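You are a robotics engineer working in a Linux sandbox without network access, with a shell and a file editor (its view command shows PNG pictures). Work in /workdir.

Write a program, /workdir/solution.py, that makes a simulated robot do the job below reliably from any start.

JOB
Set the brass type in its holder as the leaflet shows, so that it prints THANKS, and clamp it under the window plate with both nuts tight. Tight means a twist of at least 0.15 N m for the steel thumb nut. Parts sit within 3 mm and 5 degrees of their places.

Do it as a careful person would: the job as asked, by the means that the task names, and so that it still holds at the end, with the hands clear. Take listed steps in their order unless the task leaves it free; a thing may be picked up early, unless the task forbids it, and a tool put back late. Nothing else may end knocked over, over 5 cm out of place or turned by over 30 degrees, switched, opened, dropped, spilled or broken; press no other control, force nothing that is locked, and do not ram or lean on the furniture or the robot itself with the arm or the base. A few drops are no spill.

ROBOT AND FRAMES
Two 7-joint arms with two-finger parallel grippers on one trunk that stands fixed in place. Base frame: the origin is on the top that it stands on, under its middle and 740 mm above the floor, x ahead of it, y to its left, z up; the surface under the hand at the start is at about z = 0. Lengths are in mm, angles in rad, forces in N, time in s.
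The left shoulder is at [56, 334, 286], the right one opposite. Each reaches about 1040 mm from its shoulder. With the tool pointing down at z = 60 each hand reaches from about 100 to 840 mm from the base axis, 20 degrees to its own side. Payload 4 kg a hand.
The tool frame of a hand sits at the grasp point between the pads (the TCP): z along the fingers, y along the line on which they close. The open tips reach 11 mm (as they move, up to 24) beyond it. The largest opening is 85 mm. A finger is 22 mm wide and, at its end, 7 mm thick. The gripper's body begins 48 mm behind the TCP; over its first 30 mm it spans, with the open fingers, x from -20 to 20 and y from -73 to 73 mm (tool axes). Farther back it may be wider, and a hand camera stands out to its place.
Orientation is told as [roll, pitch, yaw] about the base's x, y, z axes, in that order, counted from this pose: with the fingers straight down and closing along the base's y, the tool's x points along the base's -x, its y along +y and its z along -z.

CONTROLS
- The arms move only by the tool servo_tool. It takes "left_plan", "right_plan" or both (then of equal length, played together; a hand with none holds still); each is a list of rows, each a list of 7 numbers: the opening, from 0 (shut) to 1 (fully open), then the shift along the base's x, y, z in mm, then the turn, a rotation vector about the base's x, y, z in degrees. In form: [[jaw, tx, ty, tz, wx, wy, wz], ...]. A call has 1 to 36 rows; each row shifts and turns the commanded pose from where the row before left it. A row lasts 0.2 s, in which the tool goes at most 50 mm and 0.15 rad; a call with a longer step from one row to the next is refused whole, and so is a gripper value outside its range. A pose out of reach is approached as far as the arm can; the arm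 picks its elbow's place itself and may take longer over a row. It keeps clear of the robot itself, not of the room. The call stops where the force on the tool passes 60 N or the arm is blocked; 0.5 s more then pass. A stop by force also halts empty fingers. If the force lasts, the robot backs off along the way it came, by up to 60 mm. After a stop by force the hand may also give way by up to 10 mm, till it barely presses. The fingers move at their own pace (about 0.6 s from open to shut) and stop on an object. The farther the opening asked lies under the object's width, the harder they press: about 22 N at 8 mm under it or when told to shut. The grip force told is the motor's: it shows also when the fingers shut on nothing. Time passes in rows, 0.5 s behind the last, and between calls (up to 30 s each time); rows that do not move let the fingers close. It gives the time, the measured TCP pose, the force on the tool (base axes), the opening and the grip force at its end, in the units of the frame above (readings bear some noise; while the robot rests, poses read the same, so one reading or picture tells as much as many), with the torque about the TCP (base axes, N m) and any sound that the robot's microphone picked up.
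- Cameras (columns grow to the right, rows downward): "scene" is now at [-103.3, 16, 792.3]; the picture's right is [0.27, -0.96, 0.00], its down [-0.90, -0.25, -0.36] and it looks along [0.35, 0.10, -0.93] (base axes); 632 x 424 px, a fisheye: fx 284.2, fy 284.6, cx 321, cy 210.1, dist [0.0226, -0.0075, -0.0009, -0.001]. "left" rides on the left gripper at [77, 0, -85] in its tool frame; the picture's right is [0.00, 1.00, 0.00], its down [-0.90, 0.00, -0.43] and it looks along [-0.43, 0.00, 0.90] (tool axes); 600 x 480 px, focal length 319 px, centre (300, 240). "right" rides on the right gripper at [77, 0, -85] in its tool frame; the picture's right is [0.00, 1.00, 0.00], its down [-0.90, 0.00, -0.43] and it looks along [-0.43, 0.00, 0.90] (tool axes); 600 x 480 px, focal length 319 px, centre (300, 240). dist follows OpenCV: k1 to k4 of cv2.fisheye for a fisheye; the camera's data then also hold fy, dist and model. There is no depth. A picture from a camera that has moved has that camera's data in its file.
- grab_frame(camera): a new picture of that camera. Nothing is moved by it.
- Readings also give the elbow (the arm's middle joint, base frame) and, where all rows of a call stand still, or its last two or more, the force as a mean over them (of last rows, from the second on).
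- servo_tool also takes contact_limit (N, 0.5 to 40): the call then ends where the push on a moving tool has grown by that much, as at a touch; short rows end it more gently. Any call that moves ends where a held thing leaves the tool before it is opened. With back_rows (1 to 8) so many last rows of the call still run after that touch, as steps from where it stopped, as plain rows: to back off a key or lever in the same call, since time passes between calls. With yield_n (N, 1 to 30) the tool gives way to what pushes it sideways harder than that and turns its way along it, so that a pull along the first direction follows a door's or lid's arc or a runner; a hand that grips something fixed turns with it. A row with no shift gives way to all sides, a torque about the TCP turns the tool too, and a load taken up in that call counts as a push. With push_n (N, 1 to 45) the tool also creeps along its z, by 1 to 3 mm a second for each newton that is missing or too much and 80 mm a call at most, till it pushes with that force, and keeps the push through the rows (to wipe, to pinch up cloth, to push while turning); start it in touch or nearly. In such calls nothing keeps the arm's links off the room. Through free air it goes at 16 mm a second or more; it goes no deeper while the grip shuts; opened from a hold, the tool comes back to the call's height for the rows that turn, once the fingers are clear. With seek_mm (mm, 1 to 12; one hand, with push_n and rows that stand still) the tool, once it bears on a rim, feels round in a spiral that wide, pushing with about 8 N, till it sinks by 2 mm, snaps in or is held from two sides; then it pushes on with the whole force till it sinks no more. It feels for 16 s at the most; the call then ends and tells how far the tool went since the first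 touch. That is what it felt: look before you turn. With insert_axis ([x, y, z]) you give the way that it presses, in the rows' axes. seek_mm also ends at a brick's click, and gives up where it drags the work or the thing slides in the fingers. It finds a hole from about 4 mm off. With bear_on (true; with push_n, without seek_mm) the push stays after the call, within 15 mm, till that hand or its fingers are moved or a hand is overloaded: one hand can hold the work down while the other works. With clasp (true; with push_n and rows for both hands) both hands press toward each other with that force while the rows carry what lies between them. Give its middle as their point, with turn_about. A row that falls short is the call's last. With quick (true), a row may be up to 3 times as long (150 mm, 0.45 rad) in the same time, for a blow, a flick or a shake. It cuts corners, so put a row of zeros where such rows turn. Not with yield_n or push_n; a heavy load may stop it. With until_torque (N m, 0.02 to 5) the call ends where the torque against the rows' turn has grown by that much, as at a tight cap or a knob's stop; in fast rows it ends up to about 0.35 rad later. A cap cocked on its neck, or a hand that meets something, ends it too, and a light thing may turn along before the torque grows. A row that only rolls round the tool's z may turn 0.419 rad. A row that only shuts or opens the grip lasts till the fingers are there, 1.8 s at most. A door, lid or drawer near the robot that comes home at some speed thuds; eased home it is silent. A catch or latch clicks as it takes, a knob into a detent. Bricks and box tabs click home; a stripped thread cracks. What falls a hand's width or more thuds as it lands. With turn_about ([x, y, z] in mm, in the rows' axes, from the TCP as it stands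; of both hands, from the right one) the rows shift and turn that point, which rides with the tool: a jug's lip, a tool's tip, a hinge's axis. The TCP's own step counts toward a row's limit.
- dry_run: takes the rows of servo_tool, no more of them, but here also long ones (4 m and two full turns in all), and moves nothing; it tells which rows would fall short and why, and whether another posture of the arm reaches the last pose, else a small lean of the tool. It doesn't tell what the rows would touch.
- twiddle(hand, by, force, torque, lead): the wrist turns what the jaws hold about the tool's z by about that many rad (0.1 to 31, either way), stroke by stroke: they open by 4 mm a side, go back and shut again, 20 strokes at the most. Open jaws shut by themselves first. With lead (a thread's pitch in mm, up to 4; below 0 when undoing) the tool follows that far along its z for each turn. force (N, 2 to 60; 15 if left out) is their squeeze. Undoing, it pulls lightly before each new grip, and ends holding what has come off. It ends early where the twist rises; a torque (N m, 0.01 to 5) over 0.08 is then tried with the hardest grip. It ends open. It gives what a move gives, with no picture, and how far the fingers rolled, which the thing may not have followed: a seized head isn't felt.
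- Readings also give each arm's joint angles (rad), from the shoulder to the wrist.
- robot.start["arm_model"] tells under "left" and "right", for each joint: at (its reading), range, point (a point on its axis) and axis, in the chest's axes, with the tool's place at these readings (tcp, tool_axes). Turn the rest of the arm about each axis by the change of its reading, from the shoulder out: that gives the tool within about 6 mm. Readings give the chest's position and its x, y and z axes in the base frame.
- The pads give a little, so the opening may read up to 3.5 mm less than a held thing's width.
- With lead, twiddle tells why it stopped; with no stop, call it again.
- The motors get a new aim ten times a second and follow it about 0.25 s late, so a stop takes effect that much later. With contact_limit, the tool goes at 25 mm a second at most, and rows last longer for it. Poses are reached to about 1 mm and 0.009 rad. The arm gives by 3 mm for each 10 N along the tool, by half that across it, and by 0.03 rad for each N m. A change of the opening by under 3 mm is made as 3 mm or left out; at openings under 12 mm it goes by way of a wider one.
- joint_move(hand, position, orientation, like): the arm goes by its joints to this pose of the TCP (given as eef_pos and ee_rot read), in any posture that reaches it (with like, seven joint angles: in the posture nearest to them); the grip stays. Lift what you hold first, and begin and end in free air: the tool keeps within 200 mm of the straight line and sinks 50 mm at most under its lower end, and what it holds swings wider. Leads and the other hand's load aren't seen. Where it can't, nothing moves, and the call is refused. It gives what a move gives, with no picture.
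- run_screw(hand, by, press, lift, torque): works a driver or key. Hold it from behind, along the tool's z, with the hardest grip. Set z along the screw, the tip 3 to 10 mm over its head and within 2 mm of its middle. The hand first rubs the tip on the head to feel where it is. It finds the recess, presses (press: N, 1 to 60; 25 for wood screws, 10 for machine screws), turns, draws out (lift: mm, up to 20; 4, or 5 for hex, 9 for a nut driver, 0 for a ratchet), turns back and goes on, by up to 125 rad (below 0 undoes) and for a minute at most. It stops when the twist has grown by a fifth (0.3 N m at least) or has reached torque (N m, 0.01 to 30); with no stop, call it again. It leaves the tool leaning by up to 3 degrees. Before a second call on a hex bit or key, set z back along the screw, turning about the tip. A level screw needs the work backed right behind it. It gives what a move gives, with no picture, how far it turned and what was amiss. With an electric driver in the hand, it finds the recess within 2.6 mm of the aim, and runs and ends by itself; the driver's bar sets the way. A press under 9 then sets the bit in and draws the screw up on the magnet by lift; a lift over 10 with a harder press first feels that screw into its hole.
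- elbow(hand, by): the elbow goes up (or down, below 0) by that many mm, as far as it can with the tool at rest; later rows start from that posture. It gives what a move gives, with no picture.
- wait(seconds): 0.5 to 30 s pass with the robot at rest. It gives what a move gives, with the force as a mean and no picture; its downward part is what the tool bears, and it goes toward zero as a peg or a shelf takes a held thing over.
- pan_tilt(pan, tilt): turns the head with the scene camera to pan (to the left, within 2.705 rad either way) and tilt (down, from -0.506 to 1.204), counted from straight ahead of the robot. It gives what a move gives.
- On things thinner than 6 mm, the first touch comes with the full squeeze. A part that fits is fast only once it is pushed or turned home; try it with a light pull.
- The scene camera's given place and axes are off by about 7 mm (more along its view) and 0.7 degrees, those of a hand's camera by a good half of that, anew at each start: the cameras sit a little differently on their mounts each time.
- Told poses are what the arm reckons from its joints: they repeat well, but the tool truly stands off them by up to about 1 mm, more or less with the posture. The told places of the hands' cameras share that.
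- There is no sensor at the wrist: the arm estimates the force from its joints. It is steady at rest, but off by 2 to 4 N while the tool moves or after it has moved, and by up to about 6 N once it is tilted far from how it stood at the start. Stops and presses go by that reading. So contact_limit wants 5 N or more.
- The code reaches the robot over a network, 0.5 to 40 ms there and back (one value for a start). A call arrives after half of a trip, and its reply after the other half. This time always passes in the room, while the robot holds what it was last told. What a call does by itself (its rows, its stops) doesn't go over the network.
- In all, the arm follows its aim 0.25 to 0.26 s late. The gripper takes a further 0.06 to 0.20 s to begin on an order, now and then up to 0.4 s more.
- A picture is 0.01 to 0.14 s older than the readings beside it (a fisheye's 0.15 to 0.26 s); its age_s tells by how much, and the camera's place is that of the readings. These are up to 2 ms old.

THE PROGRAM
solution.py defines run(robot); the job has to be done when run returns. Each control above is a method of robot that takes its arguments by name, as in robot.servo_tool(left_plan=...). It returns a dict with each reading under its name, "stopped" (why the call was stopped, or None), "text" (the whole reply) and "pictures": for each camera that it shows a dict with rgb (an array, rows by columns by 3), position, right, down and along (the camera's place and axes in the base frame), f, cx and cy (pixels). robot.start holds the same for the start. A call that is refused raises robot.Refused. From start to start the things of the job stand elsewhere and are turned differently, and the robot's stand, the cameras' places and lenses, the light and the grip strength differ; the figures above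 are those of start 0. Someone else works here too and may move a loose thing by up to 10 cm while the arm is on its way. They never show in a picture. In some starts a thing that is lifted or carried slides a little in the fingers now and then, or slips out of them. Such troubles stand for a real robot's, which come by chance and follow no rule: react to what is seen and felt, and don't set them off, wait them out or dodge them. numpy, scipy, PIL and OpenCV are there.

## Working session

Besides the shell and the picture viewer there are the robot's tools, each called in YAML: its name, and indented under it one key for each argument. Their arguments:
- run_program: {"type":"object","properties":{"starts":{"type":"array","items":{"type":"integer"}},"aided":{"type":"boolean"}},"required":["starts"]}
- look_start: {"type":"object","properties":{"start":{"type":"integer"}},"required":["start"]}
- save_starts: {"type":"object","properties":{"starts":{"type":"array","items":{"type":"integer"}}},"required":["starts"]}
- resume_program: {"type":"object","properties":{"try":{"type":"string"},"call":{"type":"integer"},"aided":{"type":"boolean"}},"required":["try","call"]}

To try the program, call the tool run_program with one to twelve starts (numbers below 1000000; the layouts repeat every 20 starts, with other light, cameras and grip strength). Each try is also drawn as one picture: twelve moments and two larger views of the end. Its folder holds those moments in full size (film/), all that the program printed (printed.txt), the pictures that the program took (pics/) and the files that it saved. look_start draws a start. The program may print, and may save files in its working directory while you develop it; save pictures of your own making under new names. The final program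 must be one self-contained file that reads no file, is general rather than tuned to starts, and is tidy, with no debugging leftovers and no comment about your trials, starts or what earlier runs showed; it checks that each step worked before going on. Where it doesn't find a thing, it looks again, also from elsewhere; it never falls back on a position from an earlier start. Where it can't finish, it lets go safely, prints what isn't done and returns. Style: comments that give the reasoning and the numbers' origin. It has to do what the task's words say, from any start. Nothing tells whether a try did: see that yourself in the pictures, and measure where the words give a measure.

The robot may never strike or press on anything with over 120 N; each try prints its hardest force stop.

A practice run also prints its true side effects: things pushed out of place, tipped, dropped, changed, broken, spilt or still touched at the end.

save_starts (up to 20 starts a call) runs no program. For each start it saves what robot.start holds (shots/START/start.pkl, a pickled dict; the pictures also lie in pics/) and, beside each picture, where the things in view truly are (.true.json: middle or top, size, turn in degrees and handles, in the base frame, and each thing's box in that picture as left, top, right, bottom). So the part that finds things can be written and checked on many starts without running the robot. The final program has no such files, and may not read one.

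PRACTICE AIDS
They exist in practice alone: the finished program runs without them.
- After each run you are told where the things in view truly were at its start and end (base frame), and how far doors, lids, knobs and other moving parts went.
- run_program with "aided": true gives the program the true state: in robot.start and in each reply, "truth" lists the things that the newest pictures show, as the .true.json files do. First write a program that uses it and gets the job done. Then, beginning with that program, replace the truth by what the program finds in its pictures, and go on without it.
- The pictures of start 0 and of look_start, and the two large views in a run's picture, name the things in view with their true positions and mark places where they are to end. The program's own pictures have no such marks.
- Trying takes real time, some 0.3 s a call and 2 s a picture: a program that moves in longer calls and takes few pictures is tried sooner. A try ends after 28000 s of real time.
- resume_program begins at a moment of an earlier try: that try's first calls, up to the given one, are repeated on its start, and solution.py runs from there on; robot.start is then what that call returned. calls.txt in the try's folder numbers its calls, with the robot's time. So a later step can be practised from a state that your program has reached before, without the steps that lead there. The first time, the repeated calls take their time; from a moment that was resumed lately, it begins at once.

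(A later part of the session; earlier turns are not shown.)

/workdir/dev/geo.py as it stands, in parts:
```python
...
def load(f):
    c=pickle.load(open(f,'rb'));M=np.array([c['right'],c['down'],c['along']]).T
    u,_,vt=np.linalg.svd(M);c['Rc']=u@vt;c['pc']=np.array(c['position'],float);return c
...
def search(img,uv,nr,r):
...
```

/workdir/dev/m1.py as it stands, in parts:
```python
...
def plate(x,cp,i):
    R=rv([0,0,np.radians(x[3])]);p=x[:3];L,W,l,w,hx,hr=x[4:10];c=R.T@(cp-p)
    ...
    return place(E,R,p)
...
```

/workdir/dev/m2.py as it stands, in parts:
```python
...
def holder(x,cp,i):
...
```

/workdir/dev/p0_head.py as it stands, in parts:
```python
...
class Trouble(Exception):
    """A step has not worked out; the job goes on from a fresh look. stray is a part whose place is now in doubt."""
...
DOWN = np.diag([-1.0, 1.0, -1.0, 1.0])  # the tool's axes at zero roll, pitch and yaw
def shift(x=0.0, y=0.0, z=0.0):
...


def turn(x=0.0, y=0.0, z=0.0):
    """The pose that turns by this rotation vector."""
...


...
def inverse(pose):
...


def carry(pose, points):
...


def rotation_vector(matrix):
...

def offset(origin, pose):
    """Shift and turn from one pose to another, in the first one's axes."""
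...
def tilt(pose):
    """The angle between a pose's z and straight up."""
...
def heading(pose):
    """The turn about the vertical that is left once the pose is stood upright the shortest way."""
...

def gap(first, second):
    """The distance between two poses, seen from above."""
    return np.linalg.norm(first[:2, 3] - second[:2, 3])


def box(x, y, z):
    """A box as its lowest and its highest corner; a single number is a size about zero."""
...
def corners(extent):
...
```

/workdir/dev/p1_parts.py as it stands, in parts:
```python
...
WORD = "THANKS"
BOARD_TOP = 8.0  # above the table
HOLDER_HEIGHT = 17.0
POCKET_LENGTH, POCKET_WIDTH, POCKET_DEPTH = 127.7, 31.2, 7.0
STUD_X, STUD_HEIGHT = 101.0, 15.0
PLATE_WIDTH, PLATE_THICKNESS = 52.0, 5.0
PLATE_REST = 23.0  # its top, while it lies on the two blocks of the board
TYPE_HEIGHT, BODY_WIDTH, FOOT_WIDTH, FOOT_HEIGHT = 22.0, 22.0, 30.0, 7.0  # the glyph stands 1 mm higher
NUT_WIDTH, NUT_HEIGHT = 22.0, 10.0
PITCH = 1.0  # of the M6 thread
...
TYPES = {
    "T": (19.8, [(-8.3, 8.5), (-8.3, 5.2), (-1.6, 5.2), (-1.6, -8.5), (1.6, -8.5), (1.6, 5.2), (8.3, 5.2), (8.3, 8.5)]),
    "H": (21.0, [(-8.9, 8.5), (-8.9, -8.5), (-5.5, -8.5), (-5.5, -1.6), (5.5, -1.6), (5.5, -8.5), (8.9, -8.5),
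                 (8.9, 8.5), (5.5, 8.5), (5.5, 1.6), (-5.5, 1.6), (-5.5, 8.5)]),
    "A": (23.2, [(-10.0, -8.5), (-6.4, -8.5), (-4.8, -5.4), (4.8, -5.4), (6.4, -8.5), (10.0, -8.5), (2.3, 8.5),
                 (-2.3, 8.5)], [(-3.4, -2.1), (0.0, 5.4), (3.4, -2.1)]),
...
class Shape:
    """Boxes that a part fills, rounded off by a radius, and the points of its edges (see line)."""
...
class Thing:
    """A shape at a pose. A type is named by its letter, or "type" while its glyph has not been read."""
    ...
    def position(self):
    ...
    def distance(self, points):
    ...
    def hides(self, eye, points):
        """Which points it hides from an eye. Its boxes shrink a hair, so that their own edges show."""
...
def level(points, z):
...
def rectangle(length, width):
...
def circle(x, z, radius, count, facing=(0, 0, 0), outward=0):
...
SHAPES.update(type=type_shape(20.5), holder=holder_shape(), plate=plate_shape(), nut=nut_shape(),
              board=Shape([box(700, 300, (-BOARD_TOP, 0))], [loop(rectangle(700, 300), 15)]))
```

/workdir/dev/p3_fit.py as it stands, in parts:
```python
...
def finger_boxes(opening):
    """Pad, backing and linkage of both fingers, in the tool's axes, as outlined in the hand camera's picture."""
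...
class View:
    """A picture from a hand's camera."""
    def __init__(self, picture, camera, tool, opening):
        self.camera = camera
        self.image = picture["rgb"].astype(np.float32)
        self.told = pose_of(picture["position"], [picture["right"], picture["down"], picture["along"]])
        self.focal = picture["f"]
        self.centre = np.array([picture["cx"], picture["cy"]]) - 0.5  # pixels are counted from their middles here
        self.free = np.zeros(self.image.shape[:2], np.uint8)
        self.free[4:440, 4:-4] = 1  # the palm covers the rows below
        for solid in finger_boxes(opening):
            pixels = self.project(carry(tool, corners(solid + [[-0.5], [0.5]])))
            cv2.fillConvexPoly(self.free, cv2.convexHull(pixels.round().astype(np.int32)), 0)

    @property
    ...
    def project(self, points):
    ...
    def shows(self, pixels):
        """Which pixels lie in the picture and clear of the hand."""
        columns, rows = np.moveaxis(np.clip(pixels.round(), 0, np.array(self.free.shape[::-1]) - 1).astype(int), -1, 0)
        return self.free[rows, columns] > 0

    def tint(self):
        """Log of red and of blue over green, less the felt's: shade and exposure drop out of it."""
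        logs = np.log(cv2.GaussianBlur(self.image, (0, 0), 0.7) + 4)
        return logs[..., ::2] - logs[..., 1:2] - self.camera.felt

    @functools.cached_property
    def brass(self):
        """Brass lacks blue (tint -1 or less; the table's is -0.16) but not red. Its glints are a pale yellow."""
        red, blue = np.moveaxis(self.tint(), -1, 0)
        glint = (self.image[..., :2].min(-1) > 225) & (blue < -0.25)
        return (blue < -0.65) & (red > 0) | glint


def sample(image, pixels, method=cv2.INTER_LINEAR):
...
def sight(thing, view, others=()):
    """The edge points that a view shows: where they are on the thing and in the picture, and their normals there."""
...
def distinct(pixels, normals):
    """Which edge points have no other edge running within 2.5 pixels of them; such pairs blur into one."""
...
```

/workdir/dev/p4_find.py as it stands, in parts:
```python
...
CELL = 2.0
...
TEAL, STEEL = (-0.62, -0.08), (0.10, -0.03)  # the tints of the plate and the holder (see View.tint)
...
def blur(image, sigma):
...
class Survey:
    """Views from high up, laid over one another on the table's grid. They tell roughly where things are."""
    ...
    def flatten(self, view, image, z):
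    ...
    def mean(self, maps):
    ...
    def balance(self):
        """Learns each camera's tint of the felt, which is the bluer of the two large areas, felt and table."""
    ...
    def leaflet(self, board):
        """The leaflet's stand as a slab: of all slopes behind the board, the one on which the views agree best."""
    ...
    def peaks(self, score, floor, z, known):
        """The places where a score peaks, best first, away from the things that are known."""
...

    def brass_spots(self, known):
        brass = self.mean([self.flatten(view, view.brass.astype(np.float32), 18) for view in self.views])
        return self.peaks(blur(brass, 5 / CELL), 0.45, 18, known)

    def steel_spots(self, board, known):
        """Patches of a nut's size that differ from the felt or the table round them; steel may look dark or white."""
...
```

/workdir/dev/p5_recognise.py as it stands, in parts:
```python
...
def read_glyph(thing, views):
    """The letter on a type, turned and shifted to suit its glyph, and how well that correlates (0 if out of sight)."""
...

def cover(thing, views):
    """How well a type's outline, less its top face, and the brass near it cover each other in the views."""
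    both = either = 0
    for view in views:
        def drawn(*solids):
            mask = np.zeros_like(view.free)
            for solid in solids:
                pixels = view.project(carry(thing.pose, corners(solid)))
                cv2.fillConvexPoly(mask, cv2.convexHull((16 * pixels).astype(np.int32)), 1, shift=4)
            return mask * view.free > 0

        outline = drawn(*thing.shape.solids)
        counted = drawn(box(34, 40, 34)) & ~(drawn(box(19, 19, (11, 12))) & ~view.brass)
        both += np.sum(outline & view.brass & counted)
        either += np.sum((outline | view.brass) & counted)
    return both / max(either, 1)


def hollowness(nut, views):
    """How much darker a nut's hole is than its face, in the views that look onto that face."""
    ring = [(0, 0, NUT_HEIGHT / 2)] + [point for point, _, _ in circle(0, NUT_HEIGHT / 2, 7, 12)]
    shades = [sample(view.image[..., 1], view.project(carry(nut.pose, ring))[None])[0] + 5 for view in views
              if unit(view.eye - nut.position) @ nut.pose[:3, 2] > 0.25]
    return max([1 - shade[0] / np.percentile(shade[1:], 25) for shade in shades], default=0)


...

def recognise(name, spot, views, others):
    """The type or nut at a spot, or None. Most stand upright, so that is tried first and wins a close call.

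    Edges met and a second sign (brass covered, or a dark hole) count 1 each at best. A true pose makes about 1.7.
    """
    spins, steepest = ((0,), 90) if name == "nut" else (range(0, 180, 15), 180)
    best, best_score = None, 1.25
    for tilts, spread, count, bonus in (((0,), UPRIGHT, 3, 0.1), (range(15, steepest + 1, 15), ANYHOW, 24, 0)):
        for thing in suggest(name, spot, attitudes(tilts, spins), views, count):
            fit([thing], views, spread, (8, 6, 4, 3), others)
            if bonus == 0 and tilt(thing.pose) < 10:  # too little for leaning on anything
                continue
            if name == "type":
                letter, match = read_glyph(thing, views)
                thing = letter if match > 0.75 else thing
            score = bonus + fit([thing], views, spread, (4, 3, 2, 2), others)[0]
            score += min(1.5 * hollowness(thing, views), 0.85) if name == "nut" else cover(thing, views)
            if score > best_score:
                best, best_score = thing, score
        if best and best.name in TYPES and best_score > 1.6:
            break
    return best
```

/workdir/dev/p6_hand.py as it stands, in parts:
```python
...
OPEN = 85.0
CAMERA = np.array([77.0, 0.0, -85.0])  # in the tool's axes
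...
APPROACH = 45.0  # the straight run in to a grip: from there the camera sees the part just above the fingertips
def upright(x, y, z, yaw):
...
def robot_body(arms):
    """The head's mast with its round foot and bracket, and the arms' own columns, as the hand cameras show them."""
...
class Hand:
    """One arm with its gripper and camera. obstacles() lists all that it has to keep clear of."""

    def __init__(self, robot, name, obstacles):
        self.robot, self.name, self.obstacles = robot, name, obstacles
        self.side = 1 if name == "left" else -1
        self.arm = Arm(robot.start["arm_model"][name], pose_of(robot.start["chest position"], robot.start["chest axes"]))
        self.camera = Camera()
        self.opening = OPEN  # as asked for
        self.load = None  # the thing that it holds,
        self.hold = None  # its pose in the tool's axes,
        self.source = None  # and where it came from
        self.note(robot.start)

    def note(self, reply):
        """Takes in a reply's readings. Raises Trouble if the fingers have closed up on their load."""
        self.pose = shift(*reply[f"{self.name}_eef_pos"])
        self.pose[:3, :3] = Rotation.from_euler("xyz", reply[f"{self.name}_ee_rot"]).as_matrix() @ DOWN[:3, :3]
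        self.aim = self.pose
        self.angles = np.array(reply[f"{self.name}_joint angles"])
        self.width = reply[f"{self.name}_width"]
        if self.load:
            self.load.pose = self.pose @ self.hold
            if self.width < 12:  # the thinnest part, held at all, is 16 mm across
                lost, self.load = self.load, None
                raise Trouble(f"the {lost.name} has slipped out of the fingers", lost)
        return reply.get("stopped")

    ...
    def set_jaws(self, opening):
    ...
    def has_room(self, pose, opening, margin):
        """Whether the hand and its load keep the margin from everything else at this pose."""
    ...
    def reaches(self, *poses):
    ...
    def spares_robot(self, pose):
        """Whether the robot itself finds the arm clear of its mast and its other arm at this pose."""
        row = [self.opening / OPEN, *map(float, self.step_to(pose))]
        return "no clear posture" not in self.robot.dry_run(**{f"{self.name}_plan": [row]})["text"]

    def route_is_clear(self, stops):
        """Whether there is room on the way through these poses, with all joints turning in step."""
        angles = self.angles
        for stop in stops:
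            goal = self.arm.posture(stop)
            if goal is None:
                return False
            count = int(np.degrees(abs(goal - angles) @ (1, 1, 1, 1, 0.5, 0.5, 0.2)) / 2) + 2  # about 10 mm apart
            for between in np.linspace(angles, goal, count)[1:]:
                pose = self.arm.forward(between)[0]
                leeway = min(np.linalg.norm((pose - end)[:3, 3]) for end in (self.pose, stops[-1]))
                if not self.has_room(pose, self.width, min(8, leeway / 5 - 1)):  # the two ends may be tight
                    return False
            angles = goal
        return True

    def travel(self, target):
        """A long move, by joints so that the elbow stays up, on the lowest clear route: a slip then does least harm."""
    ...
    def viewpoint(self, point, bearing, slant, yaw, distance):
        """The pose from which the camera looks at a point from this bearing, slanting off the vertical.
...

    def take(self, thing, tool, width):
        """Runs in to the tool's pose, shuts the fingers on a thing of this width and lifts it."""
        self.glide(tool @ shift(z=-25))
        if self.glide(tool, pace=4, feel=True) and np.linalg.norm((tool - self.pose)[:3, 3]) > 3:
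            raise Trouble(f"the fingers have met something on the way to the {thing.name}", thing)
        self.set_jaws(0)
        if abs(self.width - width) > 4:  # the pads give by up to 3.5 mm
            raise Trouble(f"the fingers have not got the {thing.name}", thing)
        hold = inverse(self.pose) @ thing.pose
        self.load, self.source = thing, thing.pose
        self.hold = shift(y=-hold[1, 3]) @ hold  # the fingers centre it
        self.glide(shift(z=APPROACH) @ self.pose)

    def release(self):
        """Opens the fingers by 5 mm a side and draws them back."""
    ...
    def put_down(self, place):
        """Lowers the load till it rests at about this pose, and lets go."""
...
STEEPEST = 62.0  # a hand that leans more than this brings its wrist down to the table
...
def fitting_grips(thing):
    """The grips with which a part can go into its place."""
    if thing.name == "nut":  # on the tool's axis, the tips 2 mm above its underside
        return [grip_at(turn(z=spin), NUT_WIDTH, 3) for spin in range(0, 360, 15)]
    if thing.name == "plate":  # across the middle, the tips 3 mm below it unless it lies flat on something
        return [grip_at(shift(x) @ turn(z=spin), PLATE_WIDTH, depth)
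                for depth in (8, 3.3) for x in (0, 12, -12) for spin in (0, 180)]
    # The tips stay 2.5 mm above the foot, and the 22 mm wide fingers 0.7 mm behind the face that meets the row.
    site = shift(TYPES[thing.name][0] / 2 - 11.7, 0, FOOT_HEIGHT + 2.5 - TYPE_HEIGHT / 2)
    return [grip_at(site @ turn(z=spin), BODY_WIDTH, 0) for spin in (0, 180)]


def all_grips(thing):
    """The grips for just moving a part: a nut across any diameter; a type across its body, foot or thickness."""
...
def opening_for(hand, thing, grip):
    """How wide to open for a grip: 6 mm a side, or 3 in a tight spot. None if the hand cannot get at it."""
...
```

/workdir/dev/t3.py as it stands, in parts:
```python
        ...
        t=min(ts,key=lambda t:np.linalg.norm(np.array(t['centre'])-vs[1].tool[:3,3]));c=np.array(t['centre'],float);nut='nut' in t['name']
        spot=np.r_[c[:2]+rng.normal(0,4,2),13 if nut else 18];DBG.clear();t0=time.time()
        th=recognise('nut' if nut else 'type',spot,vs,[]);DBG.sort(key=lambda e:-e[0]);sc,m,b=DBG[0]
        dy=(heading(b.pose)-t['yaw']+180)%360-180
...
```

View /workdir/w/a.png

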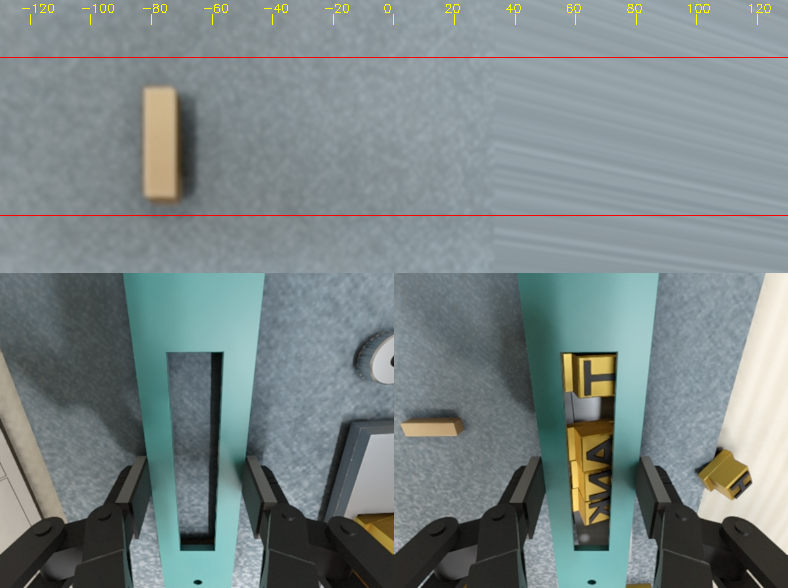

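```bash
cd /workdir; python3 - <<'E'
import re
def sub(f,a,b,n=1):
    s=open(f).read();assert s.count(a)>=1,(f,a);open(f,'w').write(s.replace(a,b) if n==0 else s.replace(a,b,n))
# geometry helpers
sub('dev/p0_head.py','''def gap(first''','''def levelled(pose, z):
    return shift(*pose[:2, 3], z) @ turn(z=heading(pose))


def gap(first''')
sub('dev/p1_parts.py','''              board=Shape(''','''              blocks=Shape([box((x - 6, x + 6), 38, (-15, -PLATE_THICKNESS)) for x in (-78, 78)]),
              lump=Shape([box(0, 0, 0)], radius=18),  # brass that has not been made out
              board=Shape(''')
# silhouettes
sub('dev/p3_fit.py','''        self.free = np.zeros(self.image.shape[:2], np.uint8)
        self.free[4:440, 4:-4] = 1  # the palm covers the rows below
        for solid in finger_boxes(opening):
            pixels = self.project(carry(tool, corners(solid + [[-0.5], [0.5]])))
            cv2.fillConvexPoly(self.free, cv2.convexHull(pixels.round().astype(np.int32)), 0)
''','''        self.free = np.zeros(self.image.shape[:2], bool)
        self.free[4:440, 4:-4] = True  # the palm covers the rows below
        self.free &= ~self.silhouette(tool, finger_boxes(opening), 0.5)
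''')
sub('dev/p3_fit.py','''        return self.free[rows, columns] > 0
''','''        return self.free[rows, columns]

    def silhouette(self, pose, solids, margin=0.0):
        """The pixels that these boxes cover."""
        mask = np.zeros(self.free.shape, np.uint8)
        for solid in solids:
            pixels = self.project(carry(pose, corners(solid + [[-margin], [margin]])))
            cv2.fillConvexPoly(mask, cv2.convexHull((16 * pixels).astype(np.int32)), 1, shift=4)
        return mask > 0

    def beside(self, things, margin):
        """The pixels that show none of these things."""
        return ~np.any([~self.free] + [self.silhouette(one.pose, one.shape.solids, margin) for one in things], axis=0)
''')
sub('dev/p5_recognise.py',open('dev/p5_recognise.py').read().split('def cover')[1].split('def hollowness')[0],'''(thing, views, others):
    """How well a type's outline, less its top face, and the brass near it cover each other in the views."""
    both = either = 0
    for view in views:
        outline, near, top = (view.silhouette(thing.pose, solids) for solids in (
            thing.shape.solids, [box(34, 40, 34)], [box(19, 19, (11, 12))]))
        counted = near & (view.brass | ~top) & (outline | view.beside(others, 0)) & view.free
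        both += np.sum(outline & view.brass & counted)
        either += np.sum((outline | view.brass) & counted)
    return both / max(either, 1)


''')
sub('dev/p5_recognise.py','else cover(thing, views)','else cover(thing, views, others)')
sub('dev/p4_find.py','''    def brass_spots(self, known):
        brass = self.mean([self.flatten(view, view.brass.astype(np.float32), 18) for view in self.views])
        return self.peaks(blur(brass, 5 / CELL), 0.45, 18, known)
''','''    def brass_spots(self, parts, room):
        """The places of brass that none of these parts accounts for."""
        masks = [(view.brass & view.beside(parts, 2)).astype(np.float32) for view in self.views]
        brass = self.mean([self.flatten(view, mask, 18) for view, mask in zip(self.views, masks)])
        return self.peaks(blur(brass, 5 / CELL), 0.45, 18, room)
''')
sub('dev/p6_hand.py','''    site = shift(TYPES[thing.name][0] / 2 - 11.7,''','''    site = shift(TYPES[thing.name][0] / 2 - 13,''')
sub('dev/p6_hand.py','fingers 0.7 mm behind','fingers 2 mm behind')
sub('dev/p6_hand.py','''                if not self.has_room(pose, self.width, min(8, leeway / 5 - 1)):  # the two ends may be tight
                    return False
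''','''                if not self.has_room(pose, self.width, min(8, leeway / 5 - 1)):  # the two ends may be tight
                    return False
                if pose[2, 3] < min(self.pose[2, 3], stops[-1][2, 3], 100) - 10:  # no dip: things may have been moved
                    return False
''')
sub('dev/p6_hand.py','''    def take(self''','''    def look_at(self, point, bearing, slant, distance, yaws=None):
        """A view of a point from about this side, or None. The hand turns as little as it can."""
        yaws = yaws or [heading(self.pose @ DOWN) + angle for angle in (0, 40, -40, 80, -80, 120, -120, 160, -160)]
        for angle, aside, yaw in itertools.product((slant, 0.6 * slant), (0, 30, -30, 60, -60), yaws):
            pose = self.viewpoint(point, bearing + aside, angle, yaw, distance)
            eye, clear_of_parts = carry(pose, CAMERA), point + np.array([[0, 0, 45]])
            if (self.has_room(pose, self.width, 12) and self.reaches(pose)
                    and not any(body.hides(eye, clear_of_parts)[0] for body in self.obstacles() if body is not self.load)):
                self.make_way()
                if self.spares_robot(pose):
                    self.travel(pose)
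                    return self.look()
        return None

    def park(self):
        """High up on its own side, where the other arm passes under it."""
        pose = upright(330, 400 * self.side, 500, 60 * self.side)
        if np.linalg.norm((pose - self.pose)[:3, 3]) > 10:
            self.travel(pose)

    def take(self''')
sub('dev/p6_hand.py','''    """One arm with its gripper and camera. obstacles() lists all that it has to keep clear of."""

    def __init__(self, robot, name, obstacles):
        self.robot, self.name, self.obstacles = robot, name, obstacles
''','''    """One arm with its gripper and camera. It asks the bench what to keep clear of, and to get the other arm away."""

    def __init__(self, robot, name, bench):
        self.robot, self.name = robot, name
        self.obstacles, self.make_way = bench.obstacles, functools.partial(bench.make_way_for, self)
''')
E
cat > dev/p7_bench.py <<'E'


# ---------------------------------------------------------------- keeping track of what is where

# x, y, z and yaw of the left hand for its wide views; the right hand's are mirrored. The second set is for a search.
STATIONS = ((260, 150, 280, 0), (260, 230, 300, 90), (260, 30, 300, 90), (270, 100, 280, 180))
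MORE_STATIONS = ((330, 380, 300, 60), (380, 150, 300, 90), (230, 20, 260, 150), (240, 160, 240, 30))
TURNS_ALIKE = ("H", "N", "S", "plate")  # the same after half a turn
MET = 0.55  # the share of its edges that a thing has to meet; a true fit makes 0.8 or more, a false one about 0.3


class Bench:
    """Both hands, and what their cameras have shown of the things on the table."""

    def __init__(self, robot):
        self.hands = [Hand(robot, name, self) for name in ("left", "right")]  # the one at work comes first
        table = Shape([box(4000, 4000, (-100, 0))] + [box(4000, (y, 2 * y), 4000) for y in (-590, 590)])
        self.room = [Thing("table", np.eye(4), table)] + robot_body([hand.arm for hand in self.hands])
        self.board = self.leaflet = self.blocks = self.holder = self.plate = None
        self.parts = []  # types and nuts

    def things(self):
        return [thing for thing in (self.holder, self.plate, *self.parts) if thing]

    def obstacles(self):
        return self.room + [thing for thing in (self.board, self.leaflet, self.blocks) if thing] + self.things()

    def named(self, *names):
        return [part for part in self.parts if part.name in names]

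    def make_way_for(self, hand):
        self.hands.sort(key=lambda other: other is not hand)
        self.hands[1].park()

    def look_at(self, point, bearing, slant, distance):
        """A view by the hand at work or, if that cannot get there, by the other one."""
        for hand in list(self.hands):
            view = hand.look_at(point, bearing, slant, distance)
            if view:
                return view
        return None

    def look_round(self, point, slant=20, distance=190):
        return [view for view in (self.look_at(point, bearing, slant, distance) for bearing in (30, 150, 270)) if view]

    def survey(self, stations):
        views = []
        for hand in list(self.hands):
            hand.make_way()
            hand.set_jaws(OPEN)
            for x, y, z, yaw in stations:
                pose = shift(x, hand.side * y, z) @ turn(z=hand.side * yaw) @ turn(y=12) @ DOWN
                if hand.has_room(pose, OPEN, 12) and hand.reaches(pose):
                    hand.travel(pose)
                    views.append(hand.look())
        return Survey(views, self.room[1:])

    def set_up(self):
        """Finds the large things, and by them how each camera sits on its mount."""
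        survey = self.survey(STATIONS)
        survey.balance()
        self.board = survey.rectangle("board", (0, 0), 0.1, BOARD_TOP)
        self.leaflet = survey.leaflet(self.board)
        self.holder = survey.rectangle("holder", STEEL, 0.07, BOARD_TOP + HOLDER_HEIGHT)
        self.plate = survey.rectangle("plate", TEAL, 0.25, PLATE_REST)
        for hand in list(self.hands):
            self.calibrate(hand, [view for view in survey.views if view.camera is hand.camera])
        fit([self.board], survey.views, (5, 5, 0.5, 0.1, 0.1, 2), (10, 6, 4, 2))
        self.board.pose = levelled(self.board.pose, BOARD_TOP)
        self.leaflet = survey.leaflet(self.board)
        self.turn_holder_by_mark()
        self.blocks = Thing("blocks", levelled(self.plate.pose, PLATE_REST))
        return survey

    def calibrate(self, hand, views):
        """With the hand turned three ways over the same two things, a fault of the mount shifts each view differently."""
        between = 0.7 * self.holder.position + 0.3 * self.plate.position
        for yaw, side, slant in ((180, 0, 8), (180, 180, 32), (90, 180, 12), (0, 180, 32), (0, 0, 8)):
            views.append(hand.look_at(between, hand.side * yaw + side, slant, 220, [hand.side * yaw]))
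        hand.camera.mount = np.eye(4)
        met = fit([self.holder, self.plate], list(filter(None, views)), (4, 4, 1, 0.3, 0.3, 2),
                  (10, 10, 6, 4, 3, 2, 2), calibrate=True)
        if min(met) < MET:
            raise Trouble("the holder and the plate have not been found")

    def turn_holder_by_mark(self):
        """The leaflet shows the holder with its red mark in front; that side becomes its -y."""
        redness = {}
        for spin in (0, 180):
            pose = self.holder.pose @ turn(z=spin)
            mark = carry(pose, [(x, -23, z) for x in range(-24, 25, 4) for z in (-6, -8.5, -11)])
            view = self.look_at(mark.mean(0), heading(pose) - 90, 35, 200)
            if view:
                red, blue = sample(view.tint(), view.project(mark)[None])[0].T
                redness[spin] = np.percentile(red + np.minimum(blue, 0), 75)  # brass is reddish too, but lacks blue
        if max(redness.values(), default=0) < 0.3:
            raise Trouble("the holder's red mark has not been seen")
        self.holder.pose = self.holder.pose @ turn(z=max(redness, key=redness.get))

    def is_over_holder(self, thing):
        return np.all(abs(offset(self.holder.pose, thing.pose)[:2]) < self.holder.shape.corners.max(0)[:2])

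    def move_holder(self, pose):
        """Whatever rests on the holder goes with it."""
        change = pose @ inverse(self.holder.pose)
        for thing in [thing for thing in self.things() if self.is_over_holder(thing) and thing is not self.hands[0].load]:
            thing.pose = change @ thing.pose

    def track_holder(self, views):
        """Follows the holder by its edges, or by the plate's where that lies on it. Returns whether they were met."""
        covered = self.is_over_holder(self.plate) and self.plate is not self.hands[0].load
        lead = self.plate if covered else self.holder
        level_holder = levelled(self.holder.pose, BOARD_TOP + HOLDER_HEIGHT)
        seen = Thing(lead.name, level_holder @ inverse(self.holder.pose) @ lead.pose)
        others = [thing for thing in self.things() if thing is not lead]
        if fit([seen], views, (3, 3, 1, 0.3, 0.3, 2), (10, 6, 4, 3, 2, 2), others)[0] < MET:
            return False
        self.move_holder(seen.pose @ inverse(lead.pose) @ self.holder.pose)
        return True

    def align(self, thing):
        """Takes a part that is the same after half a turn the way round that the holder lies."""
        if thing.name in TURNS_ALIKE and thing.pose[:3, 0] @ self.holder.pose[:3, 0] < 0:
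            thing.pose = thing.pose @ turn(z=180)

    def find_again(self, thing, tint, tolerance, heights, survey):
        """The holder's or the plate's pose: where it was or where the survey shows it, at any of these heights."""
        for guess in (thing, survey.rectangle(thing.name, tint, tolerance, heights[0])):
            views = self.look_round(guess.position, distance=230)
            trials = [Thing(thing.name, levelled(guess.pose, z)) for z in heights]
            others = [other for other in self.things() if other is not thing]
            met = [fit([trial], views, (6, 6, 4, 3, 3, 3), (12, 10, 6, 4, 3, 2, 2), others)[0] for trial in trials]
            if views and max(met) > MET:
                return trials[np.argmax(met)].pose
        raise Trouble(f"the {thing.name} has not been found")

    def examine(self, name, spot):
        """Looks for a type or a nut at a spot, if need be again from lower down, and notes it."""
        for slant in (20, 35):
            views = self.look_round(spot, slant)
            thing = recognise(name, spot, views, self.things()) if len(views) > 1 else None
            if thing:
                break
        else:
            return None
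        for floor in (0, BOARD_TOP):
            standing = floor - thing.shape.corners[:, 2].min()
            if tilt(thing.pose) < 3 and abs(thing.position[2] - standing) < 3:
                thing.pose = levelled(thing.pose, standing)
        self.align(thing)
        self.parts = [part for part in self.parts if np.linalg.norm(part.position - thing.position) > 9
                      and not (part.name == thing.name and part.name in TYPES)] + [thing]
        return thing

    def find_parts(self, survey):
        """Has a close look at all brass that is not yet known, and at likely spots while a nut is missing."""
        self.parts = [part for part in self.parts if part.name != "lump"]
        room = self.room + [self.leaflet]
        for spot in sorted(survey.brass_spots(self.parts, room), key=lambda spot: self.hands[0].side * spot[1]):
            if all(part.distance(spot) > 2 for part in self.parts) and not self.examine("type", spot):
                self.parts.append(Thing("lump", shift(*spot)))
        covers = [Thing(thing.name, thing.pose, Shape([box(*np.ptp(thing.shape.corners, axis=0)[:2], 60)]))
                  for thing in (self.plate, self.holder)]  # the window and the pocket are not bare ground
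        for spot in survey.steel_spots(self.board, room + covers + [self.blocks] + self.parts)[:6]:
            if len(self.named("nut")) < 2:
                self.examine("nut", spot)

    def is_complete(self):
        return len(self.named("nut")) >= 2 and len(self.named(*WORD, "type")) >= len(WORD)

    def take_stock(self, stray=None):
        """Brings the picture of the table up to date. A stray part is first looked for where it was last seen."""
        if stray in self.parts:
            self.parts.remove(stray)
            below = np.r_[stray.position[:2], 35 if self.is_over_holder(stray) else 16]
            if self.examine("nut" if stray.name == "nut" else "type", below) and self.is_complete():
                return
        if self.blocks:
            survey = self.survey(STATIONS)
            self.plate.pose = self.find_again(self.plate, TEAL, 0.25, (PLATE_REST, 13, 33, 45), survey)
            if not self.is_over_holder(self.plate):
                before = self.holder.pose
                self.move_holder(self.find_again(self.holder, STEEL, 0.07, (BOARD_TOP + HOLDER_HEIGHT,), survey))
                if before[:3, 0] @ self.holder.pose[:3, 0] < 0:
                    self.move_holder(self.holder.pose @ turn(z=180))
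        else:
            survey = self.set_up()
        self.align(self.plate)
        self.find_parts(survey)
        if not self.is_complete():
            self.find_parts(self.survey(MORE_STATIONS))

    def confirm(self, thing, views):
        """Fits a thing where it is believed to be. Raises Trouble if it is not there."""
        spread = (3, 3, 0.3, 0.3, 0.3, 5) if tilt(thing.pose) < 3 else (1, 1, 1, 2, 2, 2)
        seen = Thing(thing.name, thing.pose)
        met = fit([seen], views, spread, (8, 6, 4, 3, 2, 2), [other for other in self.things() if other is not thing])
        if met[0] < MET:
            raise Trouble(f"the {thing.name} is not where it was", thing)
        thing.pose = seen.pose
E
cat > dev/p8_job.py <<'E'


# ---------------------------------------------------------------- the job

PLAY = 0.3  # left between two types; the pocket is 4 mm longer than the word, and the rest is kept for the last one
DITHER = ((0, 0), (0, 0), (0, 0.5), (0, -0.5), (0.6, 0), (-0.6, 0), (0, 1), (0, -1))  # for a part that has not gone in
TWIST = 0.3  # N m, twice what is asked for
ATTEMPTS = 6  # at any one step


def seat(name, side=0):
    """A part's place in the holder's axes. Mirrored type reads from right to left, so T goes to the +x end."""
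    if name == "plate":
        return shift(z=PLATE_THICKNESS)
    if name == "nut":
        return shift(side * STUD_X, 0, PLATE_THICKNESS + NUT_HEIGHT / 2)
    widths = [PLAY + TYPES[letter][0] for letter in WORD[:WORD.index(name) + 1]]
    return shift(POCKET_LENGTH / 2 - sum(widths) + TYPES[name][0] / 2, 0, TYPE_HEIGHT / 2 - POCKET_DEPTH)


class Job(Bench):
    """The steps of the leaflet. Which one is due is told from where the things are, so it can go on after a mishap."""

    def __init__(self, robot):
        super().__init__(robot)
        self.tight = []  # the nuts that have taken the full twist

    def is_seated(self, thing):
        """Inside the 3 mm and 5 degrees that are allowed, with a margin for the measurement."""
        miss = abs(offset(self.holder.pose @ seat(thing.name), thing.pose))
        return np.all(miss < (2.3, 1.5, 1.5, 3.5, 3.5, 3.5))

    def nut_on(self, side):
        """The nut that is on this stud, at least by its first millimetre, or None."""
        for nut in self.named("nut"):
            miss = offset(self.holder.pose @ seat("nut", side), nut.pose)
            if np.linalg.norm(miss[:2]) < 2 and miss[2] < STUD_HEIGHT - PLATE_THICKNESS - 1 and tilt(nut.pose) < 10:
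                return nut
        return None

    def steps_left(self):
        """What is still to do, in the leaflet's order: a description, and what does it."""
        steps = [(f"set the {letter}", functools.partial(self.set_type, letter)) for letter in WORD
                 if not any(map(self.is_seated, self.named(letter)))]
        if not self.plate or not self.is_seated(self.plate):
            steps.append(("lay the plate on", self.lay_plate))
        ends = (("first", 1), ("second", -1))
        steps += [(f"put the {name} nut on", functools.partial(self.start_nut, side)) for name, side in ends
                  if not self.nut_on(side)]
        return steps + [(f"tighten the {name} nut", functools.partial(self.tighten, side)) for name, side in ends
                        if self.nut_on(side) not in self.tight]

    # -------- fetching

    def choose_grip(self, thing, grips, places):
        """A hand, a grip and an opening that get the thing to one of these places, and that place; or None."""
        for hand, grip in itertools.product(list(self.hands), grips):
            opening = opening_for(hand, thing, grip)
            for place in places(hand, grip) if opening else ():
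                tools = [pose @ grip.tool for pose in (thing.pose, place)]
                if hand.reaches(tools[1], shift(z=APPROACH) @ tools[1]):
                    hand.make_way()
                    if all(map(hand.spares_robot, tools)):
                        return hand, grip, opening, place
                    break
        return None

    def pick_up(self, thing, hand, grip, opening):
        """The last look is from right above the grip, as the thing may have been moved while the arm was on its way."""
        hand.set_jaws(opening)
        hand.travel(thing.pose @ grip.tool @ shift(z=-APPROACH))
        self.confirm(thing, [hand.look()])
        hand.take(thing, thing.pose @ grip.tool, grip.width)

    def fetch(self, thing, place):
        """Takes a part up so that it can go into its place and returns the hand, or else lays it out better."""
        def roll(grip):
            return -(thing.pose @ grip.tool)[:3, 0] @ (place @ grip.tool)[:3, 0]

        if tilt(thing.pose) < (25 if thing is self.plate else 3):
            grips = sorted(fitting_grips(thing), key=lambda grip: grip.cost - (place @ grip.tool)[0, 0] * -1)
            choice = self.choose_grip(thing, grips, lambda hand, grip: [place])
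            if choice:
                self.pick_up(thing, *choice[:3])
                return choice[0]
        self.lay_out(thing)
        return None

    def free_spots(self, thing):
        """Places in the middle of the board where both hands work well, the roomiest first."""
        spots = level(np.mgrid[200:400:20, -200:201:20].reshape(2, -1).T, BOARD_TOP + 10)
        spots = spots[self.board.distance(spots + (-25, 0, -10)) + self.board.distance(spots + (25, 0, -10)) < 1]
        room = np.min([other.distance(spots) for other in self.obstacles()[1:] if other not in (thing, self.board)], 0)
        return spots[np.argsort(np.linalg.norm(spots - thing.position, axis=1) / 20 - np.minimum(room, 60))][:6]

    def resting_places(self, thing, attitudes, hand, tool):
        """Poses on free spots, in any of these attitudes, at which there is room for the tool (in the part's axes)."""
        for attitude in attitudes:
            if tilt(attitude @ tool @ DOWN) < STEEPEST:
                height = BOARD_TOP - carry(attitude, thing.shape.corners)[:, 2].min()
                for spot, yaw in itertools.product(self.free_spots(thing), (180, 90, -90, 0)):
                    place = shift(*spot[:2], height) @ turn(z=yaw) @ attitude
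                    if hand.has_room(shift(z=1) @ place @ tool, 44, 0.5):
                        yield place

    def lay_out(self, thing):
        """Moves a type or nut that leans, lies or is hard to get at to a free spot, upright if one grip can do that."""
        if thing is self.plate:
            raise Trouble("there is no way to grip the plate", thing)
        grips = sorted(all_grips(thing), key=lambda grip: grip.cost + 0.3 * max(
            tilt(thing.pose @ grip.tool @ DOWN), tilt(grip.tool @ DOWN)))
        for attitudes in ([np.eye(4)], [turn(y=90), turn(y=-90)]):
            useful = [grip for grip in grips if min(tilt(one @ grip.tool @ DOWN) for one in attitudes) < STEEPEST]
            choice = self.choose_grip(thing, useful, lambda hand, grip: self.resting_places(thing, attitudes, hand, grip.tool))
            if choice:
                hand, grip, opening, place = choice
                self.pick_up(thing, hand, grip, opening)
                hand.put_down(place)
                self.take_stock(thing)
                return
        raise Trouble(f"there is no way to grip the {thing.name}", thing)

    # -------- fitting

    def sight_load(self, hand):
        """Fits the load in the fingers and the holder in one picture, so that the camera's own errors drop out."""
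        view = hand.look()
        seen = Thing(hand.load.name, hand.load.pose)
        closing = abs(hand.hold[1, :3])  # in the load's axes; it can slide across this line and turn about it
        met = fit([seen], [view], np.r_[2 - closing, 0.3 + 5 * closing], (12, 8, 6, 4, 3, 2, 2))[0]
        if met < MET:
            raise Trouble(f"the {hand.load.name} has shifted in the fingers")
        hand.load.pose, hand.hold = seen.pose, inverse(hand.pose) @ seen.pose
        if not self.track_holder([view]):
            raise Trouble("the holder is not where it was")

    def lower_into(self, hand, place, rim, depth):
        """Lowers the load to a place in the holder's axes. It would meet a rim that far above it if it were off.

        It has gone in once it is depth below the rim. If not, it is lifted, sighted again and tried a little aside.
        """
        def tool(x, y, z):
            return self.holder.pose @ shift(x, y, z) @ place @ inverse(hand.hold)

        for x, y in DITHER:
            hand.glide(tool(x, y, rim + 3), pace=4, feel=True)
            self.sight_load(hand)
            hand.glide(tool(x, y, rim + 2), pace=2, feel=True)
            hand.glide(tool(x, y, -2.5), pace=1.2, feel=True)
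            if offset(self.holder.pose @ place, hand.load.pose)[2] < rim - depth:
                return
        raise Trouble(f"the {hand.load.name} does not go in")

    def set_type(self, letter):
        """A type goes in clear of the row, where it cannot land on its neighbour, and is then slid up to it."""
        if not self.named(letter):
            if not self.named("type"):
                raise Trouble(f"the {letter} has not been found")
            return self.lay_out(self.named("type")[0])
        thing, place = self.named(letter)[0], seat(letter)
        hand = self.fetch(thing, self.holder.pose @ place)
        if hand:
            free = place[0, 3] - TYPES[letter][0] / 2 + POCKET_LENGTH / 2
            entry = shift(-min(3, (free - PLAY) / 2)) @ place
            hand.travel(self.holder.pose @ shift(z=35) @ entry @ inverse(hand.hold))
            self.sight_load(hand)
            self.lower_into(hand, entry, POCKET_DEPTH, 4)
            if letter != WORD[-1]:
                hand.glide(self.holder.pose @ shift(z=0.7) @ place @ inverse(hand.hold), pace=1, feel=True)
            self.let_go(hand, thing)

    def let_go(self, hand, thing):
        hand.release()
        view = hand.look()
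        thing.pose = self.holder.pose @ levelled(inverse(self.holder.pose) @ thing.pose, seat(thing.name)[2, 3])
        self.track_holder([view])
        self.confirm(thing, [view])

    def inspect_row(self):
        """Checks each type's place and reads its glyph, which has to be the right one, the right way up."""
        views = self.look_round(self.holder.position, distance=200)
        if not self.track_holder(views):
            raise Trouble("the holder is not where it was")
        for letter in WORD:
            thing = self.named(letter)[0]
            self.confirm(thing, views)
            read, match = read_glyph(thing, views)
            self.align(read)
            if match < 0.7 or read.name != letter or not self.is_seated(read):
                raise Trouble(f"the {letter} is not set right", thing)

    def lay_plate(self):
        """The plate hides the holder, so the two are sighted side by side before it is brought over the studs."""
        if not self.is_over_holder(self.plate):
            self.inspect_row()
        hand = self.fetch(self.plate, self.holder.pose @ seat("plate"))
        for aside in (60, -60):
            beside = self.holder.pose @ shift(0, aside, 30) @ inverse(hand.hold)
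            if hand.has_room(beside, hand.width, 5) and hand.reaches(beside):
                hand.travel(beside)
                self.sight_load(hand)
                break
        hand.glide(self.holder.pose @ shift(z=30) @ inverse(hand.hold))
        self.lower_into(hand, seat("plate"), STUD_HEIGHT, 12)
        self.let_go(hand, self.plate)

    def start_nut(self, side):
        """A nut that is in line drops about 3.5 mm over the stud's tip before the thread takes it."""
        loose = [nut for nut in self.named("nut") if nut not in (self.nut_on(1), self.nut_on(-1))]
        if not loose:
            raise Trouble("a nut has not been found")
        top = shift(z=STUD_HEIGHT - PLATE_THICKNESS - 3.5) @ seat("nut", side)
        nut = min(loose, key=lambda nut: gap(nut.pose, self.holder.pose @ top))
        hand = self.fetch(nut, self.holder.pose @ top)
        if hand:
            hand.travel(self.holder.pose @ shift(z=22) @ top @ inverse(hand.hold))
            self.sight_load(hand)
            self.lower_into(hand, top, 3.5, 1.5)
            self.twirl(hand, nut)

    def twirl(self, hand, nut):
        """One run of strokes, which takes a nut down by about 2.5 turns. Returns whether the twist was reached."""
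        hand.load = None
        stopped = hand.note(hand.robot.twiddle(hand=hand.name, by=31, lead=PITCH, torque=TWIST))
        hand.opening = hand.width
        nut.pose = levelled(nut.pose, hand.pose[2, 3] - hand.hold[2, 3])
        hand.glide(shift(z=APPROACH) @ hand.pose)
        return stopped

    def tighten(self, side):
        nut = self.nut_on(side)
        for _ in range(6):
            grips = sorted(fitting_grips(nut), key=lambda grip: -(nut.pose @ grip.tool)[:3, 0] @ self.holder.pose[:3, 0] * -side)
            choice = self.choose_grip(nut, grips, lambda hand, grip: [nut.pose])
            if not choice:
                raise Trouble("there is no way to grip the nut", nut)
            hand, grip, opening, _ = choice
            hand.set_jaws(opening)
            hand.travel(nut.pose @ grip.tool @ shift(z=-APPROACH))
            view = hand.look()
            if not self.track_holder([view]):
                raise Trouble("the holder is not where it was")
            if fit([nut], [view], (0.2, 0.2, 2, 0.2, 0.2, 0.1), others=self.things())[0] < MET:
                raise Trouble("the nut is not on its stud", nut)
            hand.glide(nut.pose @ grip.tool @ shift(z=-15))
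            hand.glide(nut.pose @ grip.tool, pace=3, feel=True)
            hand.hold = inverse(hand.pose) @ nut.pose
            if self.twirl(hand, nut):
                self.tight.append(nut)
                return

    # -------- the whole

    def get_clear(self):
        """Puts down what a hand still holds, and lifts the hand clear."""
        hand = self.hands[0]
        if hand.load:
            hand.glide(shift(z=20) @ hand.pose)
            hand.put_down(hand.source)
        elif hand.pose[2, 3] < 90:
            hand.release()

    def carry_out(self):
        tries, stray, fresh = collections.Counter(), None, False
        while True:
            step = "look round"
            try:
                if not fresh:
                    self.get_clear()
                    self.take_stock(stray)
                    fresh = True
                if not self.steps_left():
                    return
                step, action = self.steps_left()[0]
                action()
            except Trouble as trouble:
                print(f"While trying to {step}: {trouble}.")
                stray, fresh = trouble.stray or self.hands[0].load, False
            tries[step] += 1
            if tries[step] > ATTEMPTS:
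                return


def run(robot):
    job = Job(robot)
    job.carry_out()
    job.get_clear()
    for hand in job.hands:
        hand.park()
    undone = [step for step, _ in job.steps_left()]
    print("Not done: " + ", ".join(undone) if undone else "Done: THANKS is set and clamped.")
E
cat > dev/zlog.py <<'E'


# ======== development only
import builtins, time as _time, traceback, pickle
np.set_printoptions(precision=2, suppress=True, linewidth=220)
_log = open("log.txt", "w"); _S = dict(n=0, pic=0, clock=0.0, depth=0, job=None, t0=_time.time(), dbg=0)
def L(*a): builtins.print(f"[{_S['n']:4d} {_S['clock']:6.0f} {_time.time()-_S['t0']:5.0f}]" + " " * _S['depth'], *a, file=_log, flush=True)
def print(*a): builtins.print(*a); L("PRINT", *a)
def six(P): return np.r_[P[:3, 3], rotation_vector(P @ turn(z=-heading(P)))[:2], heading(P)]
def _s(x):
    if isinstance(x, Thing): return f"{x.name}{six(x.pose)}"
    if isinstance(x, Hand): return x.name
    if isinstance(x, Grip): return f"grip{six(x.tool@DOWN)}w{x.width}"
    if isinstance(x, np.ndarray): return str(six(x if x[2, 2] > 0 else x @ DOWN) if x.shape == (4, 4) else x)
    if isinstance(x, (list, tuple)): return f"<{len(x)}>" if len(x) > 8 or (x and isinstance(x[0], View)) else "(" + ",".join(map(_s, x)) + ")"
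    if isinstance(x, float): return f"{x:.2f}"
    if isinstance(x, (View, Survey)) or callable(x): return "."
    return str(x)
def _wrap(cls, name):
    f = getattr(cls, name)
    def g(self, *a, **k):
        L(">", name, *map(_s, a)); _S['depth'] += 1
        try: r = f(self, *a, **k)
        finally: _S['depth'] -= 1
        if r is not None and not isinstance(r, (View, Survey)): L("<", name, _s(r))
        return r
    setattr(cls, name, g)
for _n in "survey set_up calibrate turn_holder_by_mark find_again examine find_parts take_stock confirm choose_grip pick_up lay_out sight_load lower_into set_type inspect_row lay_plate start_nut twirl tighten get_clear".split():
    if hasattr(Job, _n): _wrap(Job, _n)
for _n in "take release put_down".split(): _wrap(Hand, _n)
_glide = Hand.glide
def glide(self, target, pace=20.0, feel=False):
    r = _glide(self, target, pace, feel); L("glide", _s(target), "miss", offset(target, self.pose), "TOUCH" if r else "", f"w{self.width}"); return r
Hand.glide = glide
_view = View.__init__
def view_init(self, *a):
    _view(self, *a); self.n = _S['n']; self.args = a
View.__init__ = view_init
def _draw(view, things, others):
    im = cv2.resize((255 * (view.image[:, :, ::-1] / 255.) ** .7).astype('u1'), None, fx=2, fy=2, interpolation=cv2.INTER_CUBIC)
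    for t in things:
        p, u, n = sight(t, view, [o for o in others if o is not t])
        for q, ok in zip(u, distinct(u, n)): cv2.circle(im, tuple(np.round(((q + .5) * 2 - .5) * 16).astype(int)), 16, (0, 0, 255) if ok else (255, 128, 0), -1, cv2.LINE_AA, 4)
    return im
_fit = fit; _rec = recognise; _S['quiet'] = False; _FITS = []
def fit(things, views, spread, reaches=(6, 4, 3, 2, 2), others=(), calibrate=False):
    before = [t.pose for t in things]; r = _fit(things, views, spread, reaches, others, calibrate)
    if not _S['quiet']:
        for t, b, m in zip(things, before, r): L("fit", _s(t), "by", offset(b, t.pose), f"met {m:.2f}", "views", [v.n for v in views] if len(views) < 4 else len(views))
        if calibrate: L("mount", offset(np.eye(4), views[0].camera.mount))
        _FITS.append(dict(views=[v.n for v in views], things=[(t.name, b, t.pose) for t, b in zip(things, before)], others=[(t.name, t.pose) for t in others if t not in things], spread=spread, reaches=reaches, met=r))
    return r
def recognise(name, spot, views, others):
    _S['quiet'] = True
    try: r = _rec(name, spot, views, others)
    finally: _S['quiet'] = False
    L("recognise", [v.n for v in views], _s(r)); return r
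_VIEWS = {}
_look = Hand.look
def look(self):
    v = _look(self); _VIEWS[v.n] = dict(hand=self.name, told=v.told, f=v.focal, centre=v.centre, tool=self.pose, width=self.width); return v
Hand.look = look
_move = Job.move_holder
class _R:
    def __init__(s, r): s.r = r; s.start = r.start; s.Refused = r.Refused
    def __getattr__(s, name):
        def f(**k):
            _S['n'] += 1
            try: r = getattr(s.r, name)(**k)
            except s.r.Refused as e: L("REFUSED", name, str(e)[:200]); raise
            _S['clock'] = r.get('clock', _S['clock'])
            if name == 'twiddle': L('twiddle', {x: r[x] for x in r if x in ('stopped', 'fingers rolled', 'strokes')}, r['text'].split('clock')[0], r[k['hand'] + '_eef_pos'], r[k['hand'] + '_width'])
            elif name == 'dry_run':
                if 'no clear' in r['text']: L('dry', r['text'][-90:].replace('\n', ' '))
            elif r.get('stopped') and 'as much as was asked' not in r['stopped']: L("STOPPED", name, r['stopped'])
            for line in r.get('text', '').split('\n'):
                if 'sound' in line or 'heard' in line or 'thud' in line: L("SOUND", line)
            return r
        return f
_init = Job.__init__
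def job_init(self, robot): _init(self, robot); _S['job'] = self
Job.__init__ = job_init
_run = run
def run(robot):
    try: _run(_R(robot))
    except Exception: L(traceback.format_exc()); builtins.print(traceback.format_exc()[-600:])
    j = _S['job']
    for t in j.obstacles()[5:]: L("END", _s(t), offset(j.holder.pose, t.pose) if j.holder and j.is_over_holder(t) else "")
    pickle.dump(dict(fits=_FITS, views=_VIEWS, cams={h.name: (h.camera.mount, h.camera.felt) for h in j.hands}), open("dbg.pkl", "wb"))
E
cat > build.sh <<'E'
#!/bin/sh
cd /workdir; cat dev/p[0-9]_*.py > solution.py
[ "$1" = final ] || cat dev/zlog.py >> solution.py
python3 -m py_compile solution.py
E
chmod +x build.sh; ./build.sh; sed -i 's/DBG.clear();//; s/DBG.sort(key=lambda e:-e\[0\]);sc,m,b=DBG\[0\]/sc=m=2;b=th/' dev/t3.py; time python3 dev/t3.py | tail -40
```

```text
    18 left_O4_0 thumb nut 0 -> nut 2.00 m2.00 [1.53 0.19 0.41] tilt 0.0 dyaw 85.0 0.5s
    8 left_O3_0 thumb nut 47 -> nut 2.00 m2.00 [-0.05 -0.62 -1.68] tilt 47.0 dyaw -169.9 0.5s
    8 left_O4_0 thumb nut 0 -> nut 2.00 m2.00 [ 0.26 -0.85  0.09] tilt 0.0 dyaw -96.0 0.5s
BAD 8 right_O0_0 letter t type 90 -> type 2.00 m2.00 [ 0.02 -0.62 -1.2 ] tilt 87.7 dyaw -5.5 3.6s
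BAD 0 left_O1_0 letter h type 24 -> H 2.00 m2.00 [-0.86  0.09  0.41] tilt 21.7 dyaw 2.7 3.7s
    0 left_O5_0 thumb nut 0 -> nut 2.00 m2.00 [-1.65  0.31  0.54] tilt 0.0 dyaw -71.0 0.5s
    0 right_O1_0 thumb nut 0 -> nut 2.00 m2.00 [-0.71 -1.14 -0.49] tilt 0.0 dyaw -62.0 0.5s
    11 left_O3_0 thumb nut 0 -> nut 2.00 m2.00 [-0.23 -1.69  1.32] tilt 0.0 dyaw -117.0 0.5s
    11 left_O4_0 thumb nut 0 -> nut 2.00 m2.00 [ 0.37 -1.33  0.72] tilt 0.0 dyaw 2.0 0.4s
BAD 11 right_O2_0 letter k type 90 -> type 2.00 m2.00 [ 0.69  0.1  -0.99] tilt 88.0 dyaw -179.6 3.7s
BAD 13 left_O4_0 thumb nut 31 -> nut 2.00 m2.00 [ 0.22 -0.3  -0.03] tilt 27.5 dyaw 123.4 0.5s
    13 right_O2_0 thumb nut 0 -> nut 2.00 m2.00 [1.28 0.25 0.98] tilt 0.0 dyaw 13.0 0.5s
    14 left_O4_0 thumb nut 0 -> nut 2.00 m2.00 [-0.35  0.15 -0.48] tilt 0.0 dyaw 61.0 0.5s
BAD 14 right_O0_0 letter h type 90 -> type 2.00 m2.00 [ 1.47  0.23 -0.03] tilt 91.8 dyaw -0.5 3.4s
BAD 14 right_O2_0 thumb nut 0 -> nut 2.00 m2.00 [-0.37  0.87  0.77] tilt 6.2 dyaw 99.6 0.5s
    16 left_O4_0 thumb nut 40 -> nut 2.00 m2.00 [0.8  0.44 0.22] tilt 39.9 dyaw 70.7 0.5s
    16 left_O5_0 thumb nut 0 -> nut 2.00 m2.00 [ 1.2  -0.7   1.47] tilt 0.0 dyaw 90.0 0.5s
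    19 left_O3_0 thumb nut 0 -> nut 2.00 m2.00 [1.7  0.38 0.43] tilt 0.0 dyaw -144.0 0.6s
    19 right_O3_0 thumb nut 0 -> nut 2.00 m2.00 [0.29 0.76 1.43] tilt 0.0 dyaw -92.0 0.5s
    3 right_O1_0 thumb nut 0 -> nut 2.00 m2.00 [-0.07  0.38 -0.27] tilt 0.0 dyaw -105.0 0.5s
BAD 3 right_O2_0 thumb nut 0 -> nut 2.00 m2.00 [ 0.11  0.26 -0.57] tilt 6.3 dyaw 118.8 0.5s
    6 left_O1_0 letter h type 26 -> H 2.00 m2.00 [ 0.07  0.44 -1.29] tilt 27.2 dyaw -180.0 3.6s
    6 left_O6_0 thumb nut 0 -> nut 2.00 m2.00 [-0.46  0.77 -0.1 ] tilt 0.0 dyaw -113.0 0.6s
57 [2 2 2 2 2 2 2 2]
real	0m38.961s
user	0m39.606s
sys	0m0.529s
```

```bash
cd /workdir; cat > dev/ed.py <<'E'
def sub(f,a,b):
    f=[x for x in __import__('glob').glob('/workdir/dev/*.py') if x.split('/')[-1].startswith(f)][0]
    s=open(f).read();assert s.count(a)==1,(f,a,s.count(a));open(f,'w').write(s.replace(a,b))
E
python3 - <<'E'
exec(open('dev/ed.py').read())
sub('p5_','''            if bonus == 0 and tilt(thing.pose) < 10:  # too little for leaning on anything
                continue
''','')
sub('p5_','''            if score > best_score:''','''            if score > best_score and (spread is UPRIGHT or tilt(thing.pose) > 10):  # leaning makes for 15 or more''')
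E
./build.sh
```

```text
(no output)
```

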